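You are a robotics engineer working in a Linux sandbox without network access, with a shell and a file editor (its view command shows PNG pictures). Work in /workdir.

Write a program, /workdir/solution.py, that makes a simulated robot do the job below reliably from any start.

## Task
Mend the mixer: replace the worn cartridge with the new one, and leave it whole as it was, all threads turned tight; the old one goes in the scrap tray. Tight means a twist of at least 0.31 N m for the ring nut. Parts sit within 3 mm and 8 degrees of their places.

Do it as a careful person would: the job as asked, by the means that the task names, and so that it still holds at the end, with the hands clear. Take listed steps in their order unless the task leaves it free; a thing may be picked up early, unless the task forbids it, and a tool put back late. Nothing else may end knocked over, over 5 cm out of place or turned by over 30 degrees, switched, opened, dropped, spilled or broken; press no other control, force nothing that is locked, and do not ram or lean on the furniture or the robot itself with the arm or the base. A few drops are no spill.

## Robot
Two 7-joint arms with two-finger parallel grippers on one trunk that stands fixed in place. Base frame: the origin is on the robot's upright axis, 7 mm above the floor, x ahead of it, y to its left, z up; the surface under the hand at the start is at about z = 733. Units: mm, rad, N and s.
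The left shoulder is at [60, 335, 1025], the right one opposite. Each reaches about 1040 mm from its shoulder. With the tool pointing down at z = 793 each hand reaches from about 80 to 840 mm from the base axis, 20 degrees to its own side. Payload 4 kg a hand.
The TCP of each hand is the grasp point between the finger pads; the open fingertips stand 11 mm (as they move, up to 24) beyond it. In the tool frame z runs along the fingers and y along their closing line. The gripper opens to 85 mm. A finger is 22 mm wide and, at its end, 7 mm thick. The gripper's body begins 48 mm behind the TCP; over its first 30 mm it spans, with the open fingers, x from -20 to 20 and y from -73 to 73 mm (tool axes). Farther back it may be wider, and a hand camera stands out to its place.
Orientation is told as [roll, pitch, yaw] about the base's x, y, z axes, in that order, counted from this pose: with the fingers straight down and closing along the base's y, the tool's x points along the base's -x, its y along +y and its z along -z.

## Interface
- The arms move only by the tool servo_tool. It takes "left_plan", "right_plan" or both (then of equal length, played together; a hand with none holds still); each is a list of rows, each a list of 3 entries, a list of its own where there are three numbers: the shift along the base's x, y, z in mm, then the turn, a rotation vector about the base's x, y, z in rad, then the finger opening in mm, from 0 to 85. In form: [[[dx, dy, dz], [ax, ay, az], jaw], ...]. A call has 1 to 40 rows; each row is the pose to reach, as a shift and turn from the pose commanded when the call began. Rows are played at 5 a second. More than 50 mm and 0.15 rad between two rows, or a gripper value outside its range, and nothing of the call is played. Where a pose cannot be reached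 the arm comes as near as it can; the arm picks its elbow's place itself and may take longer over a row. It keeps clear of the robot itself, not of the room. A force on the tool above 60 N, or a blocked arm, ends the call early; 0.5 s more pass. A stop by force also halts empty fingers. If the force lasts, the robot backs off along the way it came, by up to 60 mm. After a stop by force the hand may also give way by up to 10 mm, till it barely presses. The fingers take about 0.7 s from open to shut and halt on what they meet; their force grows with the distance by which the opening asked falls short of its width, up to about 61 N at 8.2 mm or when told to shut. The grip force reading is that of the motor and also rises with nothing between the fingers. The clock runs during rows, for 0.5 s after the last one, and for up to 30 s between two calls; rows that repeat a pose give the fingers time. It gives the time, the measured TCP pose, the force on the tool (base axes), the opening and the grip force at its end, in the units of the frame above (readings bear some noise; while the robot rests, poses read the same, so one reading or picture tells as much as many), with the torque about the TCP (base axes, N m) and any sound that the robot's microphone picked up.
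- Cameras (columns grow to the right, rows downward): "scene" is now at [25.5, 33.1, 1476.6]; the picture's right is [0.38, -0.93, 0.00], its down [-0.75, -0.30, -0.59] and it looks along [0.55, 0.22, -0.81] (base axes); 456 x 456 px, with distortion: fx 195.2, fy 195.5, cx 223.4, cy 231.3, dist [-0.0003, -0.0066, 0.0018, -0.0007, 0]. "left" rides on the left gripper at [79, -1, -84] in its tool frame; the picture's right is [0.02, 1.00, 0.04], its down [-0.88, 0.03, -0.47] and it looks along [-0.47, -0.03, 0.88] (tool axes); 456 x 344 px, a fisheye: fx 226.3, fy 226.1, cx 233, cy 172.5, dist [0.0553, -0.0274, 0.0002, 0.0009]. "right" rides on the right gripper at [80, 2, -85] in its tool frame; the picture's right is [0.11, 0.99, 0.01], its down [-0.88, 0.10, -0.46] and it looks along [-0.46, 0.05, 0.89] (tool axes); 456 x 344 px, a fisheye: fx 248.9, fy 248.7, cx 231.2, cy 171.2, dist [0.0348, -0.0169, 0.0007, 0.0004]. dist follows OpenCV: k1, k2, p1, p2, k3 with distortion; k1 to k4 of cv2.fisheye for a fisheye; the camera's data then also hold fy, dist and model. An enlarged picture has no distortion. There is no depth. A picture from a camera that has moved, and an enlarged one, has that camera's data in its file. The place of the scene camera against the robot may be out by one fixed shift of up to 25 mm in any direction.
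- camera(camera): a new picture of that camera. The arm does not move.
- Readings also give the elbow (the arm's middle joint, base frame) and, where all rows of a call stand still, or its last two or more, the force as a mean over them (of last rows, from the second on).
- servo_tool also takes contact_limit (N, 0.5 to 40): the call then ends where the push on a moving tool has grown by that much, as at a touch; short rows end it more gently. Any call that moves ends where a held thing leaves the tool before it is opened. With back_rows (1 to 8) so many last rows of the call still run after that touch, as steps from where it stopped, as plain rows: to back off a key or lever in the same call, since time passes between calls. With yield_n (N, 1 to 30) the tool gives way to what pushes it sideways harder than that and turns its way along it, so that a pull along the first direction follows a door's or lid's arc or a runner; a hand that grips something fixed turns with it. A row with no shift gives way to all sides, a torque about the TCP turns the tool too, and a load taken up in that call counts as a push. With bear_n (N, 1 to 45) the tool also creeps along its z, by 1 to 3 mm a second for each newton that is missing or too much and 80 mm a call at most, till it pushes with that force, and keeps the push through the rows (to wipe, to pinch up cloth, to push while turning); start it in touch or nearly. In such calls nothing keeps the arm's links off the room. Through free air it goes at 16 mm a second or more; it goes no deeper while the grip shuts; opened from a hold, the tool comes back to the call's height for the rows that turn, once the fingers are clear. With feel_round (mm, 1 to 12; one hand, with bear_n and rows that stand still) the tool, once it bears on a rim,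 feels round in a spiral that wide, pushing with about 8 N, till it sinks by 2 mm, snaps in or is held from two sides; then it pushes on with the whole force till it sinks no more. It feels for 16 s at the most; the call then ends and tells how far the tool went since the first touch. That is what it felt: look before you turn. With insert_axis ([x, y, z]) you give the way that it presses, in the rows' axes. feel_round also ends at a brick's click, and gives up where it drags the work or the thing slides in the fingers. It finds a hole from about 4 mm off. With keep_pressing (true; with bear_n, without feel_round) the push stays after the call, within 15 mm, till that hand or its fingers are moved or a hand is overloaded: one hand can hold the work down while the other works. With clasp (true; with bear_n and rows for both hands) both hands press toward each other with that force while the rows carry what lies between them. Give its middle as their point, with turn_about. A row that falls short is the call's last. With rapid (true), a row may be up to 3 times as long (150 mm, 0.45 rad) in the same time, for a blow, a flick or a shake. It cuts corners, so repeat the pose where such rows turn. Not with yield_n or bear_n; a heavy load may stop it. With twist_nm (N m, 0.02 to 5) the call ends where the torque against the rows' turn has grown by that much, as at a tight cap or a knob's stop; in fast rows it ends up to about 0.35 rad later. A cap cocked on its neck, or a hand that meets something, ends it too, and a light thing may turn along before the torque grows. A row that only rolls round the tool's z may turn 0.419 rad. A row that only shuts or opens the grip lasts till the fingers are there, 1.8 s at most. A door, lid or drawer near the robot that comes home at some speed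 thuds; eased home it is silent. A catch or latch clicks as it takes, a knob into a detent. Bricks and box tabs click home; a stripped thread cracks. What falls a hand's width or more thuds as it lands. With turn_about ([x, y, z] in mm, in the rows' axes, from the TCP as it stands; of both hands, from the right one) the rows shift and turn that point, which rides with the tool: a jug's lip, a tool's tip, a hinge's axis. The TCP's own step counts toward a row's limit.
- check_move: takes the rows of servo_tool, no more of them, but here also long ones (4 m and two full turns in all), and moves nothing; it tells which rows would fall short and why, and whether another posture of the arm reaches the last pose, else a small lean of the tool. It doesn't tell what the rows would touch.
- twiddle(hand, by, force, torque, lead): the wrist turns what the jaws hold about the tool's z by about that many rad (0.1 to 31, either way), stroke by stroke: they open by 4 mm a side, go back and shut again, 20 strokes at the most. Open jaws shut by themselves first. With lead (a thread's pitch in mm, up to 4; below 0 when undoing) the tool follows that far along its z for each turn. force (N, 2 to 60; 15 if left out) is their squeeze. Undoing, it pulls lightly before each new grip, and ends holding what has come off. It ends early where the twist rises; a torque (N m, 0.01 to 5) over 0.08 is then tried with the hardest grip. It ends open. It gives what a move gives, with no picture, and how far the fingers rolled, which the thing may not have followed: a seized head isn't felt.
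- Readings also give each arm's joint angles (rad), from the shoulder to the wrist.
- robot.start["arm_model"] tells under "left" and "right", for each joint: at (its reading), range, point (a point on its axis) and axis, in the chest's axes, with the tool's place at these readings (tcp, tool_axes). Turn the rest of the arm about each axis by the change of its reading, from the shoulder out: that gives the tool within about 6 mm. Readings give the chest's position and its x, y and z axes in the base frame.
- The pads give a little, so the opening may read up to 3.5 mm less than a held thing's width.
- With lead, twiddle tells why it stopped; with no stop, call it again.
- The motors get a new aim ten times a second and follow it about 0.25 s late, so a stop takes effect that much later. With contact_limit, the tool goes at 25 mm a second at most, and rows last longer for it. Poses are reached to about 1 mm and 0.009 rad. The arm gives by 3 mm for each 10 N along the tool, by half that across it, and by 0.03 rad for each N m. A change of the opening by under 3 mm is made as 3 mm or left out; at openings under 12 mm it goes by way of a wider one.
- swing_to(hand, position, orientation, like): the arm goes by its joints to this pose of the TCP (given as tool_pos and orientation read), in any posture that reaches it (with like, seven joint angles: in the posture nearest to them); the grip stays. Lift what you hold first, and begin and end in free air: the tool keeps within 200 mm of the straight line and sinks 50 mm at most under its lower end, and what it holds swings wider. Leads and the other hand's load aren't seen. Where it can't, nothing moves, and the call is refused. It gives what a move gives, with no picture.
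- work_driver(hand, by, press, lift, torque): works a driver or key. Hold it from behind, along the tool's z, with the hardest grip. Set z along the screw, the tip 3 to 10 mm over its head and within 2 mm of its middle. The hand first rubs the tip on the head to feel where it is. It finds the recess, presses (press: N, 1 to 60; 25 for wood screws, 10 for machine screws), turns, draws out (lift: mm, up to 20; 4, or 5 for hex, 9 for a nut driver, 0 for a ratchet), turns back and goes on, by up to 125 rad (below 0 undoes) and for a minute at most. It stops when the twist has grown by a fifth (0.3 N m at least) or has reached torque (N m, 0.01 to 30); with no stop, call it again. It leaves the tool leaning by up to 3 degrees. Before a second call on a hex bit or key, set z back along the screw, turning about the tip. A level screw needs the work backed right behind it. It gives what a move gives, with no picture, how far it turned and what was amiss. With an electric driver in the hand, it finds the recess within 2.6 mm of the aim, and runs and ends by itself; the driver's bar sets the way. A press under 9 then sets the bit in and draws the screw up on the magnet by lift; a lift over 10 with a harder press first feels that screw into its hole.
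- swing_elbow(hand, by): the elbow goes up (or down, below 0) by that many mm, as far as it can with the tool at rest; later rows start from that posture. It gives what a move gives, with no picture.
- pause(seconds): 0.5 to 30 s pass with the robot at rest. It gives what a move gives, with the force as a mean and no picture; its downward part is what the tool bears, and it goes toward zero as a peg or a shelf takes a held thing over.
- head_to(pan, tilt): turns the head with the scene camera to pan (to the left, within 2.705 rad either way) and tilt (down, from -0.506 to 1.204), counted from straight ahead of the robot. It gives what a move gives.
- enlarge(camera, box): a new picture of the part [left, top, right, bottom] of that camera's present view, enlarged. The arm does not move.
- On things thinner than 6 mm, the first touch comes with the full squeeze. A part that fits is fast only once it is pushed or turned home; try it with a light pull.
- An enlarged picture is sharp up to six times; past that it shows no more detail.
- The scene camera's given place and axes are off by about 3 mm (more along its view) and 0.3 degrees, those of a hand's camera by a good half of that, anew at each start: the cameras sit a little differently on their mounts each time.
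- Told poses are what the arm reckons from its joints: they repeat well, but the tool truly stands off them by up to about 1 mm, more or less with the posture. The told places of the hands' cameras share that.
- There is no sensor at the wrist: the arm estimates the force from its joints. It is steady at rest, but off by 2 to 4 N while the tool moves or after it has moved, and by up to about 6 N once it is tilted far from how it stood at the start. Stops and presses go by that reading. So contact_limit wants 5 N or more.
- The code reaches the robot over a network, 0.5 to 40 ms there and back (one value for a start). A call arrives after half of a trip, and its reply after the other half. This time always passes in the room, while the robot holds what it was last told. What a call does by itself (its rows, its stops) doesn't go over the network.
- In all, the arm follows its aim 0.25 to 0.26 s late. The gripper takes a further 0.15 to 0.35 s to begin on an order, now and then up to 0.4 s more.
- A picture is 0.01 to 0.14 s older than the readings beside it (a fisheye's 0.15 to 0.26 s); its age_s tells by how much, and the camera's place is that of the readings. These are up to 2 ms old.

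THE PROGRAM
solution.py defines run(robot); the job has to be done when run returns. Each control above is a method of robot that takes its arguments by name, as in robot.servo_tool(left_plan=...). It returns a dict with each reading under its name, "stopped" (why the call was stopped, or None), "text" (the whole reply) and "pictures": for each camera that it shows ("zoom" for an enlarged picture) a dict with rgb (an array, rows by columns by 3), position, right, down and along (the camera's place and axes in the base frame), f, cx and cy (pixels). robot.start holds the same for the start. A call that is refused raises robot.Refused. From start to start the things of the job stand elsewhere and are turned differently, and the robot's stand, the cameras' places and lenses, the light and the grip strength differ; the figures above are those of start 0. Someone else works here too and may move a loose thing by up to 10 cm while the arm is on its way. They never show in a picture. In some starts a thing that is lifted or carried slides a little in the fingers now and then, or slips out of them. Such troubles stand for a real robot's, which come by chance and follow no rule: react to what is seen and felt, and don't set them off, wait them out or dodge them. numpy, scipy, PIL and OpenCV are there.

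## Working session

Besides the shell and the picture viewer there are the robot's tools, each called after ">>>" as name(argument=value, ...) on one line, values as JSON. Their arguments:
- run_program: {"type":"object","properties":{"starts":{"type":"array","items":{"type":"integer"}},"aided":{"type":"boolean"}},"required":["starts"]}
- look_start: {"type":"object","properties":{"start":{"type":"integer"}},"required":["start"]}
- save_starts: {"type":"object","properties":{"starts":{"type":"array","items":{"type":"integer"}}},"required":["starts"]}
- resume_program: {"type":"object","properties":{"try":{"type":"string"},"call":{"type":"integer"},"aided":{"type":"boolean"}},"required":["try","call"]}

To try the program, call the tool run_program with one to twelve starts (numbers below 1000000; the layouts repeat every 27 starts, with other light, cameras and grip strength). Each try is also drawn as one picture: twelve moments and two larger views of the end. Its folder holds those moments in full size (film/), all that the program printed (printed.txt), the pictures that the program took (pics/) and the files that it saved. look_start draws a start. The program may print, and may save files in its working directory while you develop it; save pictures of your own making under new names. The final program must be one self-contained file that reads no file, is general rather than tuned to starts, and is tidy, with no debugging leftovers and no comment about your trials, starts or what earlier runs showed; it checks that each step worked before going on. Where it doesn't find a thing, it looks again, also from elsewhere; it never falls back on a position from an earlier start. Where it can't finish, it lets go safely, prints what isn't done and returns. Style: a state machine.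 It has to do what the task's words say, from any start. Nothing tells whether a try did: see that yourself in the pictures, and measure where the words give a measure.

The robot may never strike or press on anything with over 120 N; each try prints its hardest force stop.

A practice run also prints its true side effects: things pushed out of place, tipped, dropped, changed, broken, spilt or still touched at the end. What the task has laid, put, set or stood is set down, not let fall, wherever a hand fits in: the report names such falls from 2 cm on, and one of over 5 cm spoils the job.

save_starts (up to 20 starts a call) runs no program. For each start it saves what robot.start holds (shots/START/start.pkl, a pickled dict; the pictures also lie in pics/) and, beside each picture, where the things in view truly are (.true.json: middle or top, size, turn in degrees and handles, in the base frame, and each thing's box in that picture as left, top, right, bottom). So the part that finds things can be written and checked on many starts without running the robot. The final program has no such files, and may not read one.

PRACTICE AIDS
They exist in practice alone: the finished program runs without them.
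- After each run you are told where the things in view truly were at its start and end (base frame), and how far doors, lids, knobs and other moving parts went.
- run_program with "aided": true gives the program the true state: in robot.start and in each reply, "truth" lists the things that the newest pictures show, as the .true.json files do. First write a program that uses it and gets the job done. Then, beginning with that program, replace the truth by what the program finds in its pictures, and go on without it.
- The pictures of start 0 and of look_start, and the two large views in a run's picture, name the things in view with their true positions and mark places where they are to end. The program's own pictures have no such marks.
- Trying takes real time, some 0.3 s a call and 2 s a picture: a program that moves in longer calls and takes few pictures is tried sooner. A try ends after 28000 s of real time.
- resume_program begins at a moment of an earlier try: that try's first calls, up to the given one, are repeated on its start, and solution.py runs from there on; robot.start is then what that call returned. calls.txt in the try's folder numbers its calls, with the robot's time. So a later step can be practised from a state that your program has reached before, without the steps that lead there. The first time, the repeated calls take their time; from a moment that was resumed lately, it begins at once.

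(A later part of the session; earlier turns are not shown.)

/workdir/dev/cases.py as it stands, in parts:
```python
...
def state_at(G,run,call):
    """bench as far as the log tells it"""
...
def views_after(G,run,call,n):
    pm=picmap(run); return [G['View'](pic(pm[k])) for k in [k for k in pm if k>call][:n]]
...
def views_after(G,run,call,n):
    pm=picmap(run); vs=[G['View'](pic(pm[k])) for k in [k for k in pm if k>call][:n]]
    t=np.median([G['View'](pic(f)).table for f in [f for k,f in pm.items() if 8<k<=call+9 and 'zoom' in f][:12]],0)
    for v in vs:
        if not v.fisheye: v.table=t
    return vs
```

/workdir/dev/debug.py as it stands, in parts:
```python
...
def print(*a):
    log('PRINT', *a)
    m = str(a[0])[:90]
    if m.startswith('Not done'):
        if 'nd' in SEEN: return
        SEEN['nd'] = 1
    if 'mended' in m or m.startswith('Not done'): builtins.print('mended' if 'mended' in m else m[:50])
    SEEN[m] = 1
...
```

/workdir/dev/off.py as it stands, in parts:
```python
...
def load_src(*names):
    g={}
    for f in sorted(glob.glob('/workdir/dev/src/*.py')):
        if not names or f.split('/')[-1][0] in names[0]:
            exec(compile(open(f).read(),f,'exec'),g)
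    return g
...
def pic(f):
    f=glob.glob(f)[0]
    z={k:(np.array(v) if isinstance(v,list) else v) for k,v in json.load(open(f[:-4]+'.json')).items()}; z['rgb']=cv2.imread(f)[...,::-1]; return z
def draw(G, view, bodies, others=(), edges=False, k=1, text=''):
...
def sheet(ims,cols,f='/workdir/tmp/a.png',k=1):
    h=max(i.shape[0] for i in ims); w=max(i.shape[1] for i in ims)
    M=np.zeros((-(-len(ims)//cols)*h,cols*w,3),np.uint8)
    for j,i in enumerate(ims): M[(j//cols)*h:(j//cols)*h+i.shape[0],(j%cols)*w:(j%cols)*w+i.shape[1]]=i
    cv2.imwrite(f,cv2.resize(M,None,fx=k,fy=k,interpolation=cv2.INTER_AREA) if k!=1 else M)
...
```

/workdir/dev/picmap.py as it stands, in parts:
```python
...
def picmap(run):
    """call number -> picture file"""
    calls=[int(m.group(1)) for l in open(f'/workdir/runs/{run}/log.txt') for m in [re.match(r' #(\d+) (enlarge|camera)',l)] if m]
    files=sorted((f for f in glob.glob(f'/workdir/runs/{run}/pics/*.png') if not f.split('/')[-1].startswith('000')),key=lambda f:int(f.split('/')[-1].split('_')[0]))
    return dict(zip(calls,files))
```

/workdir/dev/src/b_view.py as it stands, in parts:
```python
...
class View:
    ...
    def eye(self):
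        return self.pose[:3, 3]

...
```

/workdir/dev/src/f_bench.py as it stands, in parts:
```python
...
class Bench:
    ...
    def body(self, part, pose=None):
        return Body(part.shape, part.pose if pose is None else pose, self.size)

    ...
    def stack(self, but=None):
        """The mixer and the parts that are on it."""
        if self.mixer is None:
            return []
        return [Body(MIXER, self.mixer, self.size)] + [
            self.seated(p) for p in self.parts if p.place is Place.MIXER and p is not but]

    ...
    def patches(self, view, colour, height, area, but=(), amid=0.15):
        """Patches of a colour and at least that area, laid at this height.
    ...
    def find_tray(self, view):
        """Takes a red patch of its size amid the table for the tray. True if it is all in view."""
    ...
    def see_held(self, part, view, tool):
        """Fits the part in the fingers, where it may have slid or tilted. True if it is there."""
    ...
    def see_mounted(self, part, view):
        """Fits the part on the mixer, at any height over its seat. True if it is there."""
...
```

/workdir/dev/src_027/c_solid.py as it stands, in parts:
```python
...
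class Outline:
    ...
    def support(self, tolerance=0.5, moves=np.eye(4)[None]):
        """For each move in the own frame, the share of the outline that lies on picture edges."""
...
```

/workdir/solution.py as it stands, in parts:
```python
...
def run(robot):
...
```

```bash
cd /workdir && ls runs | grep ^028 | tr '\n' ' '; cat seg.py | head -30; python seg.py 028_start30 140 162 "T " | cut -c1-230
```

```text
028_start30 028_start33 028_start39 028_start60 028_start81 028_start82 028_start83 028_start85 028_start86 028_start89 028_start90 028_start92 import sys,re
# seg.py run from to [part-initials for truth]
run,a,b=sys.argv[1],int(sys.argv[2]),int(sys.argv[3]); T=sys.argv[4] if len(sys.argv)>4 else None; n=0
for l in open(f'/workdir/runs/{run}/log.txt'):
    m=re.match(r' #(\d+)',l)
    if m: n=int(m.group(1))
    if not a<=n<=b or re.match(r' #\d+ (enlarge|camera)',l) and 'E' not in sys.argv: continue
    if l.startswith('      T') and not (T and T in l): continue
    l=re.sub(r"\{'stops so far': '\d+'\}|servo | cpu .*|stopped in |\(\w+ hand\)",'',l.rstrip()); l=re.sub(r' +',' ',l).replace('-0.00 ','0 ').replace('0.00 ','0 ')
    if 'Q' not in sys.argv: l=re.sub(r' q( -?\d\.\d){7}','',l)
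    print(l[:175])
 #140 l t236.4 2x[0.0 0.0 0.0|0 0 0.00|60] -> 480.0 99.5 768.5 | -0.002 0.012 -2.007 F 1.0 -0.3 -1.5 Tz 0.09 gap 59.9
 T ring nut [480.0, 99.0, 750.0] -52.0 0 [743.0, 756.0]
 #141 l t238.2 6x[-0.2 -0.6 53.0|0 0 0.00|60] -> 479.7 98.6 821.5 | 0.000 0.012 -2.007 F -0.5 0.2 -0.9 Tz 0.05 gap 59.9
 fit see_part sup 0.80 d [0.62 1.26 0.38] deg [0. 0. 0.] at [480. 100.01 743.57] yaw 65.0
== choose ring nut call 142 t 238.2
PRINT The ring nut is on the table.
== choose worn cartridge call 142 t 238.2
== take_off worn cartridge call 142 t 238.2
 #144 l t240.6 6x[0.0 0.0 98.2|0 0 0.00|38] -> 479.8 98.6 920.2 | -0.002 0.012 -2.007 F -0.2 0.8 0.3 Tz -0.07 gap 38.0
 #145 l t244.5 17x[212.7 -29.1 -0.2|0.12 -0.29 -1.48|38] -> 692.6 69.1 919.0 | 0.003 0.298 2.784 F 0.8 -0.1 0.2 Tz 0.0 gap 38.0
 fit see_mixer sup 0.54 d [0.43 0.03 1.78] deg [-0.04 0.02 -0.04] at [697.69 66.6 745.01] yaw -95.7
 likelier see_mounted 0.39 0.37
PRINT Setback in TAKE_OFF: the worn cartridge is not seen on the mixer
== recover worn cartridge call 146 t 244.5
 #147 l t246.2 2x[0.0 0.0 0.0|0 0 0.00|38] -> 692.5 69.2 919.3 | 0.003 0.298 2.786 F 0.8 -0.1 0.1 Tz 0.01 gap 38.0
 #148 l t247.8 5x[0.0 0.0 46.0|0 0 0.00|38] -> 692.1 69.5 965.5 | 0.003 0.298 2.786 F 0.0 1.0 1.2 Tz 0.04 gap 38.0
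== find worn cartridge call 148 t 247.8
 #150 l t251.6 16x[-0.5 -0.1 0.0|0.27 0.17 -1.30|85] -> 691.6 69.4 965.7 | 0.005 -0.003 1.473 F 0.0 0.2 -0.6 Tz 0.02 gap 85.1
 #151 l t253.1 5x[6.0 -2.6 -44.9|0 0 -0.00|85] -> 697.8 66.5 920.6 | 0.005 -0.003 1.473 F -0.5 0.5 0.1 Tz 0.12 gap 85.1
 fit see_mixer sup 0.51 d [-0.6 0.18 -0.62] deg [-0.03 -0. 0.12] at [697.95 67.13 744.39] yaw -95.5
 likelier see_mounted 0.52 0.49
== choose worn cartridge call 152 t 253.1
== take_off worn cartridge call 152 t 253.1
 #154 l t257.9 16x[-5.3 2.7 0.3|-0.27 -0.17 1.30|38] -> 692.1 69.8 921.1 | -0.005 0.300 2.780 F 1.5 0.3 0.6 Tz 0.03 gap 38.3
 fit see_mixer sup 0.53 d [ 0.38 -0.09 0.28] deg [-0.05 0.03 -0.15] at [697.78 66.82 744.67] yaw -95.7
 likelier see_mounted 0.42 0.39
 #156 l t259.7 3x[-0.2 -0.6 -5.0|0 0 0.01|38] -> 692.3 69.0 915.9 | -0.005 0.300 2.789 F -0.5 -0.2 1.8 Tz 0.12 gap 38.3
 #157 l t262.1 9x[-0.1 -0.1 -40.7|0 0 0.00|38] {'contact_limit': 10} -> 691.9 69.3 874.6 | 0.002 0.302 2.791 F 1.0 1.4 0.5 Tz 0.01 gap 38.3
 #158 l t263.6 2x[0.0 0.0 0.0|0 0 0.00|0] -> 692.6 69.3 875.5 | 0.002 0.302 2.789 F 2.1 1.9 0.6 Tz 0.11 gap 22.0
 T worn cartridge [698.0, 65.0, 848.0] -96.0 1 [813.0, 884.0]
== lift worn cartridge call 158 t 263.6
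 #159 l t265.7 8x[0.0 0.0 46.0|0 0 0.00|0] -> 692.5 68.9 921.1 | 0.003 0.302 2.791 F 1.0 0.7 -0.3 Tz -0.03 gap 22.0
 T worn cartridge [698.0, 65.0, 894.0] -96.0 1 [859.0, 929.0]
 likelier see_held 0.37 0.36
PRINT Setback in LIFT: the worn cartridge is not seen in the fingers
== recover worn cartridge call 160 t 265.7
 #161 l t267.1 2x[0.0 0.0 0.0|0 0 0.00|0] -> 692.5 68.8 920.9 | 0.002 0.302 2.791 F 1.1 0.7 -0.2 Tz -0.03 gap 22.0
 #162 l t268.7 5x[0.0 0.0 46.0|0 0 0.00|0] -> 692.0 68.3 967.1 | 0.003 0.302 2.791 F 0.9 0.4 0.2 Tz 0.0 gap 22.0
 T worn cartridge [698.0, 64.0, 940.0] -96.0 1 [905.0, 975.0]
== choose worn cartridge call 162 t 268.7
== scrap worn cartridge call 162 t 268.7
```

```bash
cd /workdir && cat dev/cases.py dev/off.py | head -120; ls runs/028_start30/pics | head -50 | tr '\n' ' '; cat mont.py
```

```text
import sys,re; sys.path.insert(0,'/workdir/dev')
from off import *; from picmap import picmap
ATTR={'lever':'lever','stop ring':'ring','dome cover':'dome','ring nut':'nut','worn cartridge':'worn','new cartridge':'new'}
def state_at(G,run,call):
    """bench as far as the log tells it"""
    b=G['Bench'](); T={}
    for l in open(f'/workdir/runs/{run}/log.txt'):
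        m=re.match(r' +fit see_mixer.* at \[(.*?)\] yaw (\S+)',l)
        if m: b.mixer=G['upright'](list(map(float,m.group(1).split())),np.radians(float(m.group(2))))
        m=re.match(r' +T scrap tray \[(.*?)\] (\S+)',l)
        if m: T=(list(map(float,m.group(1).split(','))),float(m.group(2)))
        m=re.match(r'== (\w+) (.*) call (\d+).*size (\S+) level (\S+)',l)
        if m:
            b.size,b.level=float(m.group(4)),float(m.group(5)); part=getattr(b,ATTR[m.group(2)])
            if m.group(1)=='lift': part.place=G['Place'].UNKNOWN
            if m.group(1)=='let_go': part.place=G['Place'].MIXER
            if int(m.group(3))>=call: break
    if T: b.tray=G['Body'](G['tray_shape'](142,110),G['upright']((*T[0][:2],b.level),np.radians(T[1])))
    return b,part
def views_after(G,run,call,n):
    pm=picmap(run); return [G['View'](pic(pm[k])) for k in [k for k in pm if k>call][:n]]
def aim(view,z):
    d=view.pose[:3,:3]@np.append((view.size/2-view.centre)/view.focal,1); return view.eye+d*(z-view.eye[2])/d[2]
def views_after(G,run,call,n):
    pm=picmap(run); vs=[G['View'](pic(pm[k])) for k in [k for k in pm if k>call][:n]]
    t=np.median([G['View'](pic(f)).table for f in [f for k,f in pm.items() if 8<k<=call+9 and 'zoom' in f][:12]],0)
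    for v in vs:
        if not v.fisheye: v.table=t
    return vs
"""offline helpers"""
import glob, json, pickle, sys, time
def load_src(*names):
    g={}
    for f in sorted(glob.glob('/workdir/dev/src/*.py')):
        if not names or f.split('/')[-1][0] in names[0]:
            exec(compile(open(f).read(),f,'exec'),g)
    return g
import numpy as np, cv2
np.set_printoptions(precision=2,suppress=True,linewidth=160)
def pic(f):
    f=glob.glob(f)[0]
    z={k:(np.array(v) if isinstance(v,list) else v) for k,v in json.load(open(f[:-4]+'.json')).items()}; z['rgb']=cv2.imread(f)[...,::-1]; return z
def draw(G, view, bodies, others=(), edges=False, k=1, text=''):
    im=(255*(view.rgb[...,::-1]/255)**0.65).astype(np.uint8).copy()
    if edges:
        place,w,near=view.edges
        for p in place[np.unique(near)]: im[int(round(min(p[1],im.shape[0]-1))),int(round(min(p[0],im.shape[1]-1)))]=(255,255,0)
    im=cv2.resize(im,None,fx=k,fy=k,interpolation=cv2.INTER_CUBIC)
    if bodies:
      for v,P,n,sc in G['Outline']([view],bodies,np.eye(4),others).samples:
        uv=v.project(P); way,w=v.match(uv,n)
        for p,d in zip(uv,np.linalg.norm(way,axis=1)):
            cv2.circle(im,tuple(np.rint(((p+.5)*k-.5)*8).astype(int)),9,(0,255,0) if d<max(1.5,0.35*sc) else (0,0,255),-1,cv2.LINE_AA,3)
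    if text: cv2.putText(im,text,(3,14),0,0.45,(0,0,0),3); cv2.putText(im,text,(3,14),0,0.45,(0,255,255),1)
    return im
def sheet(ims,cols,f='/workdir/tmp/a.png',k=1):
    h=max(i.shape[0] for i in ims); w=max(i.shape[1] for i in ims)
    M=np.zeros((-(-len(ims)//cols)*h,cols*w,3),np.uint8)
    for j,i in enumerate(ims): M[(j//cols)*h:(j//cols)*h+i.shape[0],(j%cols)*w:(j%cols)*w+i.shape[1]]=i
    cv2.imwrite(f,cv2.resize(M,None,fx=k,fy=k,interpolation=cv2.INTER_AREA) if k!=1 else M)
def refine(G, cases, make, p, sig, rounds=(1.2,0.9,0.7,0.5,0.4,0.4), show=True):
    """cases: dicts(views, key, pose, size, spread, others); make(p,key)->build. Joint fit of shape numbers p and the poses."""
    from scipy.spatial import cKDTree
    names=[k for k in p if sig.get(k,1)>0]; p0=dict(p); S=np.array([sig.get(k,1) for k in names])
    for c in cases: c.setdefault('gone',np.zeros(7))
    for tol in rounds:
        N=len(names)+7*len(cases); H=np.eye(N); b=np.zeros(N); b[:len(names)]=np.array([p0[k]-p[k] for k in names])/S
        for i,c in enumerate(cases):
            sp=np.append(c['spread'],np.zeros(7-len(c['spread']))); o=len(names)+7*i
            b[o:o+7]=-c['gone']/np.maximum(sp,1e-9)
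            B=make(p,c['key'])(c['pose'],c['size'])
            Bs=[make({**p,k:p[k]+0.01},c['key'])(c['pose'],c['size']) for k in names]
            for v,P,n,sc in G['Outline'](c['views'],B,c['pose'],c.get('others',())).samples:
                W=G['apply'](c['pose'],P); uv=v.project(W); way,w=v.match(uv,n); t=max(tol*sc,2)
                w=w*np.maximum(1-(np.linalg.norm(way,axis=1)/t)**2,0)**2/t**2*4
                J=np.zeros((N,len(P)))
                for j,Bk in enumerate(Bs):
                    Q=np.concatenate([x.edges(v.eye)[0] for x in Bk]); d,ix=cKDTree(Q).query(W)
                    J[j]=((v.project(Q[ix])-uv)*n).sum(1)/0.01*S[j]*(d<0.05)
                for j in range(7):
                    st=np.zeros(7); st[j]=1e-4
                    J[o+j]=((v.project(G['apply'](c['pose']@G['step_pose'](st[:6]),P*(1+st[6])))-uv)*n).sum(1)*1e4*sp[j]
                H+=(J*w)@J.T; b+=(J*w)@(way*n).sum(1)
        x=np.linalg.solve(H,b)
        for j,k in enumerate(names): p[k]+=x[j]*S[j]
        for i,c in enumerate(cases):
            st=x[len(names)+7*i:][:7]*np.append(c['spread'],np.zeros(7-len(c['spread'])))
            c['pose']=c['pose']@G['step_pose'](st[:6]); c['size']*=1+st[6]; c['gone']=c['gone']+st
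    sd=np.sqrt(np.diag(np.linalg.inv(H)))[:len(names)]*S
    if show: print({k:(round(float(p[k]),2),round(float(s),2)) for k,s in zip(names,sd)})
    return p
000_left.json 000_left.png 000_right.json 000_right.png 000_scene.json 000_scene.png 001_zoom.json 001_zoom.png 002_zoom.json 002_zoom.png 003_zoom.json 003_zoom.png 004_zoom.json 004_zoom.png 007_right.json 007_right.png 008_left.json 008_left.png 009_right.json 009_right.png 011_zoom.json 011_zoom.png 019_left.json 019_left.png 023_left.json 023_left.png 028_left.json 028_left.png 032_zoom.json 032_zoom.png 038_zoom.json 038_zoom.png 045_zoom.json 045_zoom.png 051_zoom.json 051_zoom.png 057_zoom.json 057_zoom.png 063_zoom.json 063_zoom.png 068_zoom.json 068_zoom.png 075_zoom.json 075_zoom.png 081_zoom.json 081_zoom.png 087_zoom.json 087_zoom.png 093_zoom.json 093_zoom.png #!/usr/bin/env python3
"""mont.py out cols scale files..."""
import sys, cv2, numpy as np, os
out, cols, sc = sys.argv[1], int(sys.argv[2]), float(sys.argv[3])
ims=[]
for f in sys.argv[4:]:
    im=cv2.imread(f)
    im=cv2.resize(im,None,fx=sc,fy=sc,interpolation=cv2.INTER_CUBIC if sc>1 else cv2.INTER_AREA)
    lab='/'.join(f.split('/')[-3:]).replace('/pics','')
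    cv2.putText(im,lab,(3,12),0,0.4,(0,255,255),1)
    ims.append(im)
h=max(i.shape[0] for i in ims); w=max(i.shape[1] for i in ims)
rows=(len(ims)+cols-1)//cols
M=np.zeros((rows*h,cols*w,3),np.uint8)
for k,i in enumerate(ims):
    M[(k//cols)*h:(k//cols)*h+i.shape[0],(k%cols)*w:(k%cols)*w+i.shape[1]]=i
cv2.imwrite(out,M)
```

```bash
cd /workdir && python seg.py 028_start39 150 156 | cut -c1-200; python seg.py 028_start82 283 290 | cut -c1-200; ls runs/028_start39/pics | grep -E "15[0-9]_zoom.png"; ls runs/028_start82/pics | grep -E "28[0-9]_zoom.png"; ls runs/028_start30/pics | grep -E "1[3456][0-9]_zoom.png"; cat dev/picmap.py
```

```text
 fit see_mixer sup 0.55 d [ 1.23 -1.64 0.74] deg [-0.02 0.06 -0.13] at [694.48 194.53 733.21] yaw -87.5
 likelier see_mounted 0.45 0.46
 #151 l t266.9 3x[-1.9 -1.1 -5.0|0 0 -0.02|38] -> 691.9 196.4 904.6 | -0.003 0.152 2.379 F 0.3 2.0 1.0 Tz -0.01 gap 37.7
 #152 l t269.2 9x[0.1 0.2 -40.5|0 0 0.00|38] {'contact_limit': 10} -> 692.2 197.1 863.1 | -0.003 0.152 2.379 F 1.3 1.8 -0.1 Tz -0.06 gap 37.7
 #153 l t270.7 2x[0.0 0.0 0.0|0 0 0.00|0] -> 692.4 197.3 863.3 | -0.003 0.152 2.381 F 1.6 2.1 -0.4 Tz 0.04 gap 22.3
== lift worn cartridge call 153 t 270.7
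 #154 l t272.9 8x[0.0 0.0 46.0|0 0 0.00|0] -> 692.1 196.0 910.0 | -0.003 0.152 2.379 F 0.4 1.8 -1.8 Tz -0.15 gap 22.3
 likelier see_held 0.18 0.19
PRINT Setback in LIFT: the worn cartridge is not seen in the fingers
== recover worn cartridge call 155 t 272.9
 #156 l t274.2 2x[0.0 0.0 0.0|0 0 0.00|0] -> 692.2 196.2 909.7 | -0.001 0.152 2.379 F 0.3 1.8 -1.8 Tz -0.16 gap 22.3
 #283 r t690.4 3x[0.0 0.0 -5.0|0 0 0.00|39] -> 689.4 124.6 922.7 | -0.002 0.302 -2.583 F 0.5 -3.0 1.9 Tz 0.18 gap 39.3 
 #284 r t691.9 5x[-0.2 -0.1 -22.4|0 0 -0.00|39] {'contact_limit': 10} -> 689.5 124.7 900.5 | -0.002 0.302 -2.583 F -1.1 -3.6 0.6 Tz 0.11 gap 39.3 
 fit see_part sup 0.49 d [-0. -0.48 0.17] deg [ 0.2 -0.28 -0. ] at [689.68 124.15 838.59] yaw -88.3
 fit see_part sup 0.56 d [-0.03 -0.02 -0.06] deg [-0. 0. 0.07] at [689.65 124.13 838.53] yaw -88.5
 #286 r t696.2 2x[0.0 0.0 0.0|0 0 0.00|0] -> 689.1 123.9 899.9 | 0.005 0.295 -2.581 F -0.7 -3.4 1.1 Tz -0.06 gap 22.4 
== lift worn cartridge call 286 t 696.2
 #287 r t698.4 8x[0.0 0.0 46.0|0 0 0.00|0] -> 689.2 124.5 946.0 | 0.003 0.297 -2.581 F 0.0 -3.3 -1.9 Tz 0.13 gap 22.4 
 likelier see_held 0.27 0.27
PRINT Setback in LIFT: the worn cartridge is not seen in the fingers
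== recover worn cartridge call 288 t 698.4
 #289 r t699.8 2x[0.0 0.0 0.0|0 0 0.00|0] -> 689.2 124.5 946.3 | 0.004 0.298 -2.581 F 0.1 -3.3 -1.7 Tz 0.11 gap 22.4 
 #290 r t701.3 5x[-4.9 -3.6 46.0|0 0 0.00|0] -> 684.5 120.6 992.0 | 0.003 0.297 -2.581 F 1.2 -3.7 -1.4 Tz 0.11 gap 22.4 
== choose worn cartridge call 290 t 701.3
== scrap worn cartridge call 290 t 701.3
285_zoom.png
286_zoom.png
288_zoom.png
289_zoom.png
162_zoom.png
166_zoom.png
import glob,re
def picmap(run):
    """call number -> picture file"""
    calls=[int(m.group(1)) for l in open(f'/workdir/runs/{run}/log.txt') for m in [re.match(r' #(\d+) (enlarge|camera)',l)] if m]
    files=sorted((f for f in glob.glob(f'/workdir/runs/{run}/pics/*.png') if not f.split('/')[-1].startswith('000')),key=lambda f:int(f.split('/')[-1].split('_')[0]))
    return dict(zip(calls,files))
```

```bash
cd /workdir && python - <<'E'
import sys; sys.path.insert(0,'dev')
from picmap import picmap
import subprocess
fs=[picmap('028_start30')[146],picmap('028_start30')[160],picmap('028_start39')[150],picmap('028_start39')[155],picmap('028_start82')[288],picmap('028_start82')[285]]
subprocess.run(['python','mont.py','tmp/a.png','3','1']+fs)
E
```

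```text
(no output)
```

View /workdir/tmp/a.png

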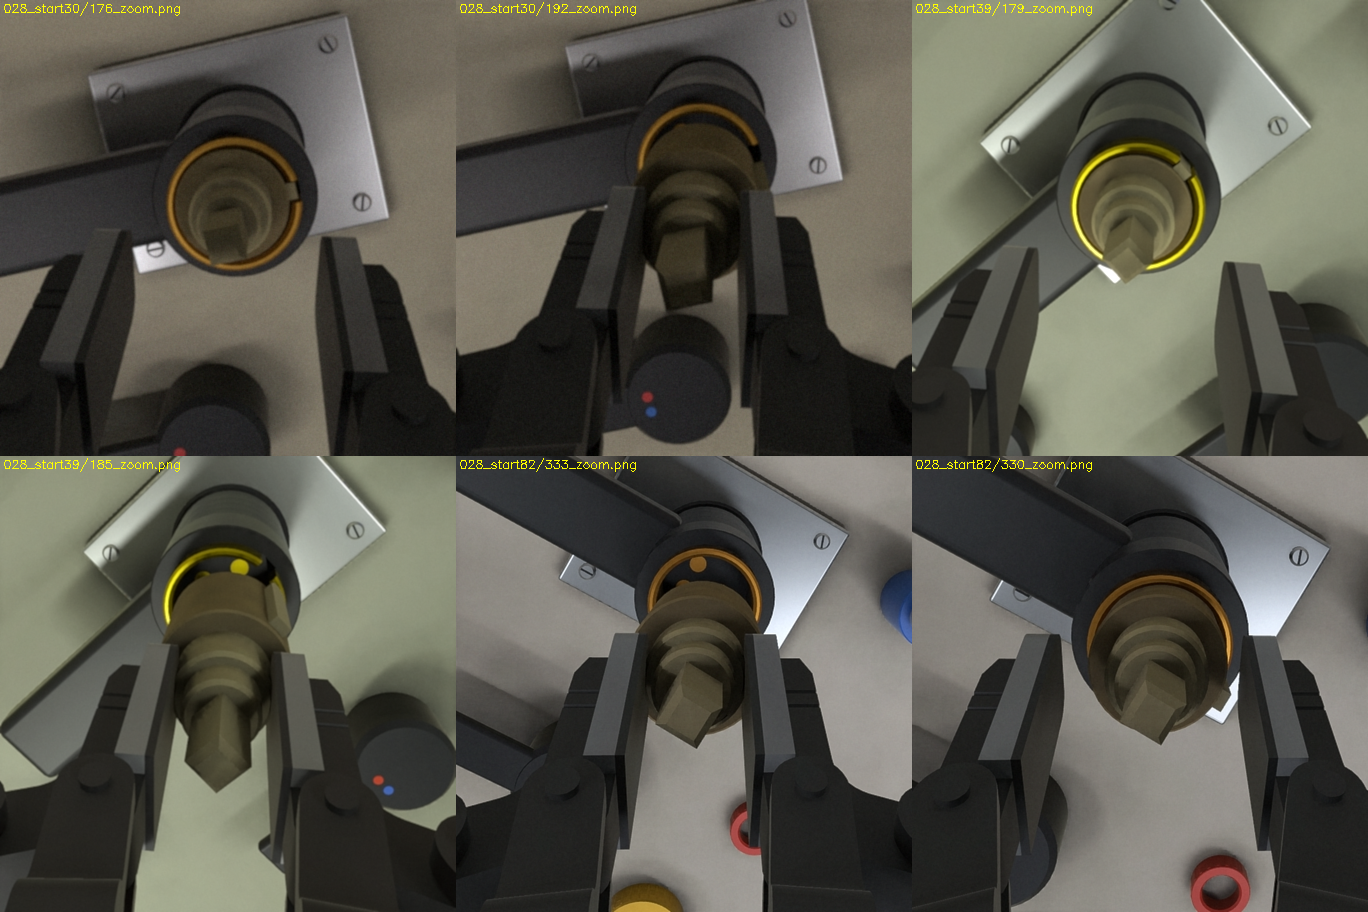

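```bash
cd /workdir && cat > dev/t_b.py <<'E'
import sys; sys.path.insert(0,'/workdir/dev')
from cases import *
G=load_src()
def tool(pos,rpy): return G['frame'](G['Rotation'].from_euler('xyz',rpy).as_matrix(),pos)@G['turn'](y=np.pi)
ims=[]
for run,c0,t0,c1,t1 in [('028_start39',149,([693.8,197.5,909.6],[-0.003,0.152,2.40]),154,([692.1,196.0,910.0],[-0.003,0.152,2.379])),('028_start30',154,([692.1,69.8,921.1],[-0.005,0.3,2.78]),159,([692.5,68.9,921.1],[0.003,0.302,2.791]))]:
    b,part=state_at(G,run,c0); part=b.worn; part.place=G['Place'].MIXER
    v=views_after(G,run,c0,1)[0]; v.screens=[G['Body'](G['gripper_shape'](38),tool(*t0))]
    print(b.see_mounted(part,v), part.pose[:3,3], np.degrees(G['heading'](part.pose)))
    ims.append(draw(G,v,[b.body(part)],b.stack(but=part),edges=True))
    v=views_after(G,run,c1,1)[0]; T=tool(*t1); v.screens=[G['Body'](G['gripper_shape'](22),T)]
    part.pose=G['shift'](z=46)@part.pose; part.place=G['Place'].HAND
    ims.append(draw(G,v,[b.body(part)],edges=True))
    b.GOOD_FIT=0; b.see_held(part,v,T)
    ims.append(draw(G,v,[b.body(part)],edges=False,text=str(G['Outline']([v],[b.body(part)],np.eye(4)).support())))
sheet(ims,3)
E
python dev/t_b.py; python seg.py 028_start39 140 156 "T worn" | grep " T "
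```

```text
True [693.34 194.53 801.93] -88.68810932629326
True [695.63  67.09 813.8 ] -95.0010625762857
 T worn cartridge [695.0, 194.0, 838.0] -88.0 0 [803.0, 873.0]
 T worn cartridge [695.0, 192.0, 885.0] -88.0 0 [850.0, 920.0]
 T worn cartridge [695.0, 193.0, 884.0] -88.0 0 [849.0, 919.0]
```

View /workdir/tmp/a.png

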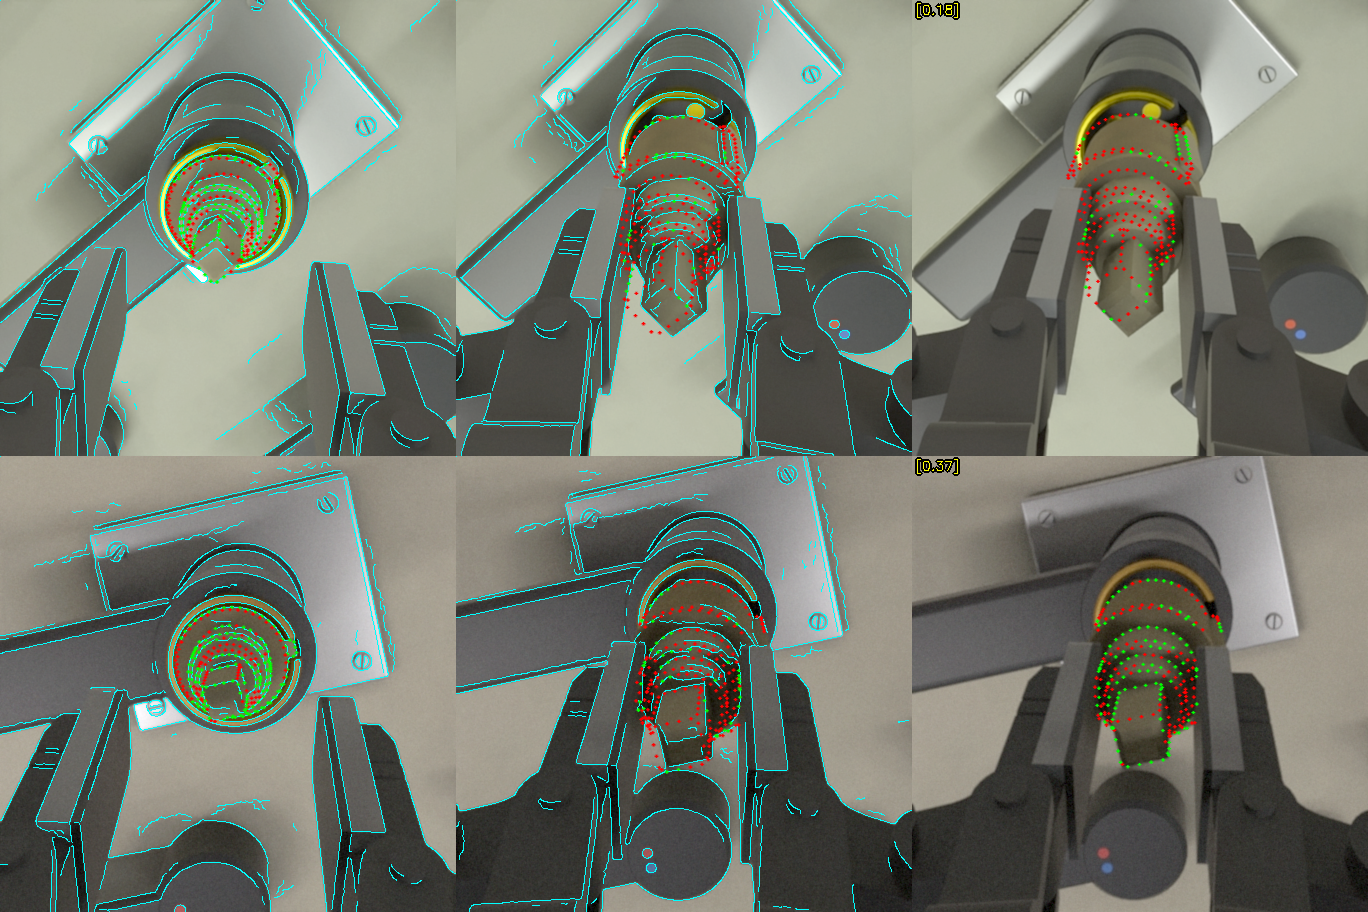

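```bash
cd /workdir && python seg.py 028_start90 140 200 "T scrap" | grep -v "check\|likelier" | cut -c1-150 | head -50; python - <<'E'
import sys; sys.path.insert(0,'dev')
from picmap import picmap
import subprocess
a=picmap('028_start90'); b=picmap('028_start89')
fs=[f for k,f in a.items() if 145<k<220 and 'zoom' not in f][:4]+[f for k,f in b.items() if 185<k<300 and 'zoom' not in f][:5]
subprocess.run(['python','mont.py','tmp/a.png','3','1']+fs)
E
```

```text
 fit see_mixer sup 0.57 d [0.22 0.17 0.36] deg [ 0.07 0.08 -0.06] at [626.62 111.82 740.59] yaw -92.5
 #141 l t242.0 3x[0.4 -0.1 -5.0|0 0 0.00|39] -> 626.4 112.0 913.4 | 0.007 -0.003 1.534 F 0.1 1.4 -0.7 Tz 0.22 gap 39.2
 #142 l t244.3 9x[0.0 -0.1 -40.6|0 0 -0.00|39] {'contact_limit': 10} -> 626.8 112.0 872.2 | 0.000 0.003 1.534 F 0.9 0.6 -2.8 Tz 0.03 gap 39.2
 #143 l t245.8 2x[0.0 0.0 0.0|0 0 0.00|0] -> 626.3 111.7 872.4 | 0.003 0.003 1.534 F -1.9 1.2 -1.0 Tz -0.09 gap 22.8
== lift worn cartridge call 143 t 245.8
 #144 l t248.1 8x[0.0 0.0 46.0|0 0 0.00|0] -> 626.9 111.8 918.9 | 0.000 0.005 1.534 F 0.0 0.5 -2.6 Tz 0.11 gap 22.8
 slid [ 0.9 0.4 -0. ] [-0. -0. -0.]
== choose worn cartridge call 145 t 248.1
== scrap worn cartridge call 145 t 248.1
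 #147 l t249.8 3x[0.0 0.0 10.2|0 0 0.00|0] -> 626.7 111.4 929.1 | 0.000 0.005 1.534 F 0.3 1.4 -1.9 Tz -0.21 gap 22.8
 #148 l t251.9 8x[-96.3 -150.4 -0.1|0 0 0.00|0] -> 530.0 -38.5 928.7 | 0.000 0.005 1.534 F 0.2 3.2 -2.8 Tz -0.01 gap 22.8
PRINT Setback in SCRAP: the scrap tray is not seen where it was
== recover worn cartridge call 149 t 251.9
 #150 l t253.1 2x[0.0 0.0 0.0|0 0 0.00|0] -> 530.2 -38.3 928.9 | 0.000 0.004 1.534 F 0.1 3.2 -2.9 Tz -0.01 gap 22.8
 #151 l t254.6 5x[0.0 0.2 46.0|0 0 0.00|0] -> 530.5 -38.0 974.6 | 0.000 0.004 1.534 F -1.3 0.8 -1.3 Tz -0.03 gap 22.8
== choose worn cartridge call 151 t 254.6
== scrap worn cartridge call 151 t 254.6
 #153 l t256.2 5x[0.1 -0.3 -45.9|0 0 -0.00|0] -> 530.7 -38.8 929.2 | 0.000 0.005 1.534 F 0.4 1.3 -1.4 Tz 0.2 gap 22.8
PRINT Setback in SCRAP: the scrap tray is not seen where it was
== recover worn cartridge call 154 t 256.2
 #155 l t257.3 2x[0.0 0.0 0.0|0 0 0.00|0] -> 530.8 -38.8 928.9 | 0.000 0.004 1.534 F 0.4 1.3 -1.6 Tz 0.19 gap 22.8
 #156 l t258.8 5x[0.0 0.2 46.0|0 0 0.00|0] -> 530.1 -38.3 974.9 | 0.000 0.005 1.534 F -1.6 0.1 -3.6 Tz -0.04 gap 22.8
== choose worn cartridge call 156 t 258.8
== scrap worn cartridge call 156 t 258.8
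 #158 l t260.4 5x[-0.3 -0.2 -46.1|0 0 0.00|0] -> 530.1 -38.1 928.1 | 0.002 0.002 1.534 F 0.1 2.0 -2.1 Tz -0.06 gap 22.8
PRINT Setback in SCRAP: the scrap tray is not seen where it was
== recover worn cartridge call 159 t 260.4
 #160 l t261.5 2x[0.0 0.0 0.0|0 0 0.00|0] -> 529.9 -38.4 928.5 | 0.002 0.002 1.534 F 0.2 2.1 -2.1 Tz -0.06 gap 22.8
 #161 l t263.0 5x[0.1 0.1 46.0|0 0 0.00|0] -> 529.9 -38.3 975.4 | 0.002 0.002 1.534 F -0.8 0.4 -4.4 Tz -0.15 gap 22.8
== park worn cartridge call 161 t 263.0
 #163 l t265.1 7x[-130.7 -2.3 0.0|0 0 -0.00|0] -> 399.1 -40.4 974.8 | 0.002 0.002 1.534 F -1.0 1.7 -2.0 Tz 0.05 gap 22.8
 #164 l t267.2 8x[0.2 -0.1 -147.5|0 0 0.00|0] -> 400.1 -41.1 827.0 | 0.002 0.002 1.534 F 0.1 1.2 -1.7 Tz 0.18 gap 22.8
 slid [0.6 0.2 0.2] [ 0. 0. -7.]
 #166 l t268.8 3x[-0.1 0.5 -15.1|0 -0.01 0.11|0] -> 399.6 -40.1 812.3 | -0.005 0.000 1.644 F -0.7 0.6 -2.2 Tz 0.11 gap 22.8
 #167 l t270.4 5x[0.1 -0.1 -16.4|0 0 0.00|0] {'contact_limit': 6.0} -> 400.0 -41.4 801.3 | -0.005 0.000 1.642 F -1.0 0.7 -0.9 Tz 0.03 gap 22.8 STOP ro
 #168 l t271.7 2x[0.0 0.0 0.0|0 0 0.00|39] -> 400.0 -40.6 801.5 | -0.005 0.002 1.647 F -0.5 1.7 -2.3 Tz 0.02 gap 38.8
 #169 l t273.3 5x[-0.2 -0.0 46.0|0 0 0.00|39] -> 399.4 -40.7 847.6 | -0.005 0.002 1.647 F 1.2 1.0 -2.2 Tz -0.08 gap 38.8
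 fit see_part sup 0.68 d [-0.01 1. -0.22] deg [0. 0. 0.] at [400.24 -39.8 740. ] yaw -92.6
 fit see_part sup 0.73 d [ 0.01 0.03 -0.07] deg [0. 0. 0.01] at [400.25 -39.78 739.93] yaw -92.0
== choose worn cartridge call 170 t 273.3
== pick_up worn cartridge call 170 t 273.3
 #171 l t276.6 3x[0.5 1.5 -0.1|0 0.01 -0.11|39] -> 400.0 -39.5 847.0 | 0.000 0.002 1.539 F 0.5 0.8 -0.8 Tz 0.01 gap 38.8
 fit see_part sup 0.70 d [-0.17 -0.7 0.68] deg [0. 0. 0.] at [400.07 -40.48 740.61] yaw -92.0
 fit see_part sup 0.74 d [-0. 0.01 -0.02] deg [ 0. 0. -0.06] at [400.07 -40.47 740.59] yaw -92.1
 #173 l t280.1 3x[-0.1 -0.9 -5.0|0 0 -0.00|39] -> 400.1 -40.3 842.1 | 0.000 0.002 1.539 F -0.6 0.9 -1.8 Tz 0.13 gap 38.8
 #174 l t281.2 3x[-0.0 -0.2 -12.7|0 0 -0.00|39] {'contact_limit': 10} -> 399.7 -40.3 829.4 | 0.000 0.002 1.539 F 0.2 0.8 -1.2 Tz 0.18 gap 39.2
 fit see_part sup 0.68 d [ 0.36 -0.02 -0.11] deg [0. 0. 0.] at [400.43 -40.49 740.48] yaw -92.1
 fit see_part sup 0.73 d [-0.01 0.05 -0.1 ] deg [ 0. 0. -0.01] at [400.43 -40.45 740.37] yaw -92.1
 #176 l t284.4 3x[0.0 0.0 -5.0|0 0 0.00|39] -> 400.0 -40.1 824.3 | 0.000 0.002 1.539 F -0.3 0.4 -1.4 Tz 0.11 gap 38.8
 #177 l t285.9 5x[0.0 -0.3 -22.5|0 0 -0.00|39] {'contact_limit': 10} -> 399.6 -40.9 801.4 | 0.000 0.002 1.530 F 1.1 1.4 -1.6 Tz 0.14 gap 38.8
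```

View /workdir/tmp/a.png

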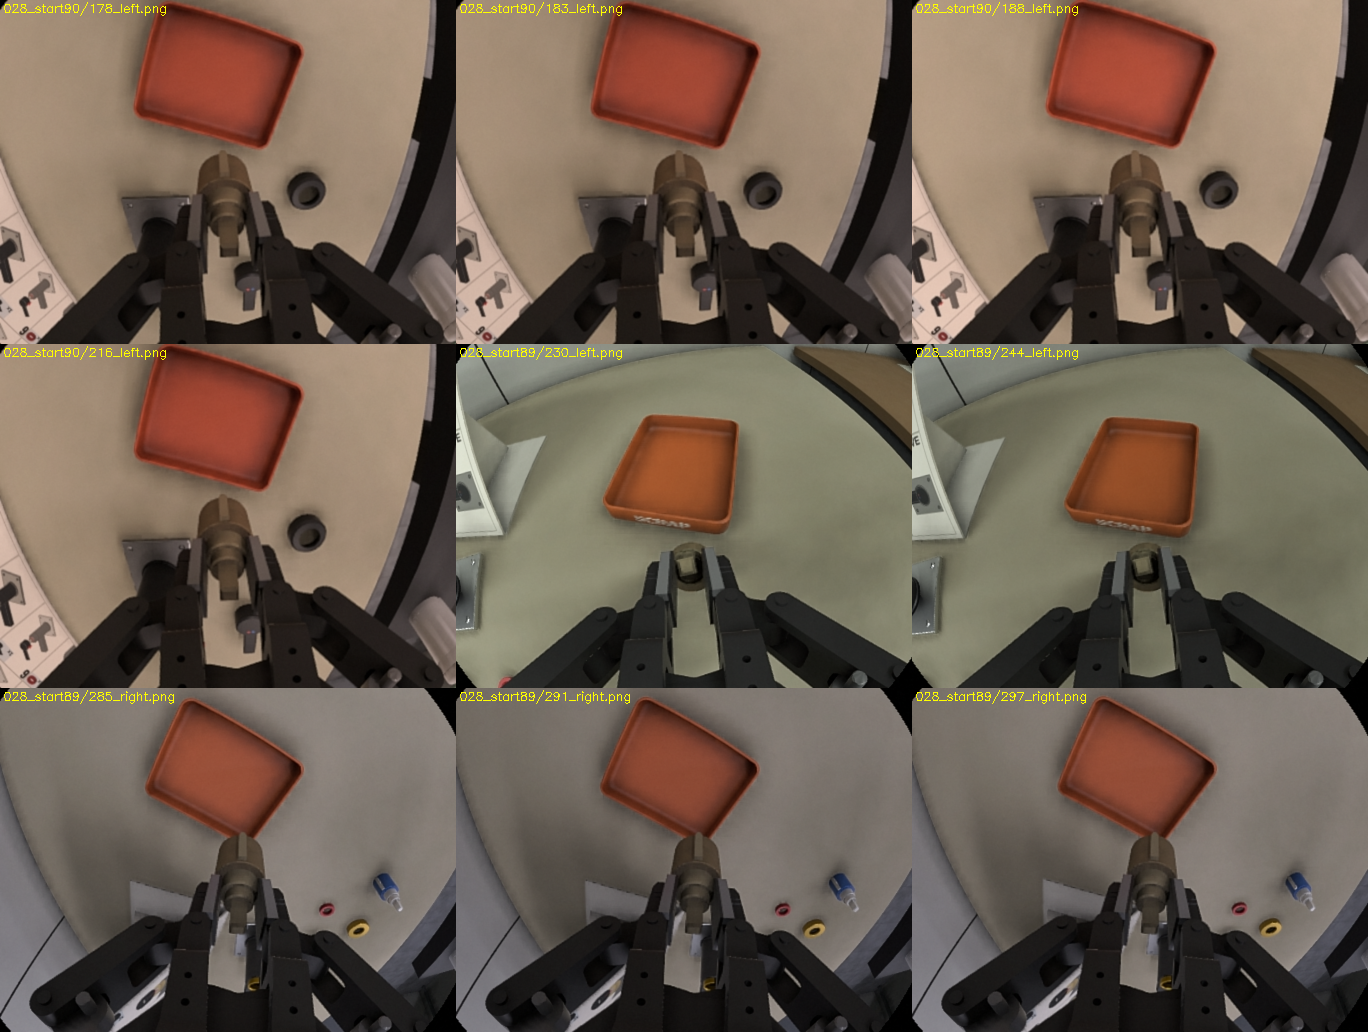

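```bash
cd /workdir && cat > dev/t_c.py <<'E'
import sys; sys.path.insert(0,'/workdir/dev')
from cases import *
G=load_src()
ims=[]
for run,c in [('028_start90',148),('028_start89',242)]:
    b,part=state_at(G,run,c)
    pm=picmap(run); f=[f for k,f in pm.items() if k>c and 'zoom' not in f][0]
    v=G['View'](pic(f)); print(f, v.table, b.tray.pose[:3,3])
    print(b.find_tray(v), b.tray.pose[:3,3], b.tray.shape[0].outline[2]*2)
    for p in b.patches(v,G['is_red'],25,1500,amid=0): print(cv2.minAreaRect(p[:,:2].astype(np.float32)))
    im=v.rgb[...,::-1].astype(np.uint8).copy(); im[G['is_red'](*v.tones)]=(0,0,255); im[v.bare,1]=255; ims.append(im)
sheet(ims,2)
E
python dev/t_c.py
```

```text
/workdir/runs/028_start90/pics/178_left.png [156. 134. 113.] [529.  -93.  740.9]
True [530.39 -92.85 740.9 ] [121.03 148.25]
((530.3873901367188, -92.84656524658203), (121.02833557128906, 148.24688720703125), 69.09549713134766)
/workdir/runs/028_start89/pics/285_right.png [130. 122. 114.] [ 767.  -161.   737.6]
True [ 766.73 -159.99  737.6 ] [122.56 149.83]
((766.733154296875, -159.99339294433594), (122.55705261230469, 149.8336181640625), 54.942405700683594)
```

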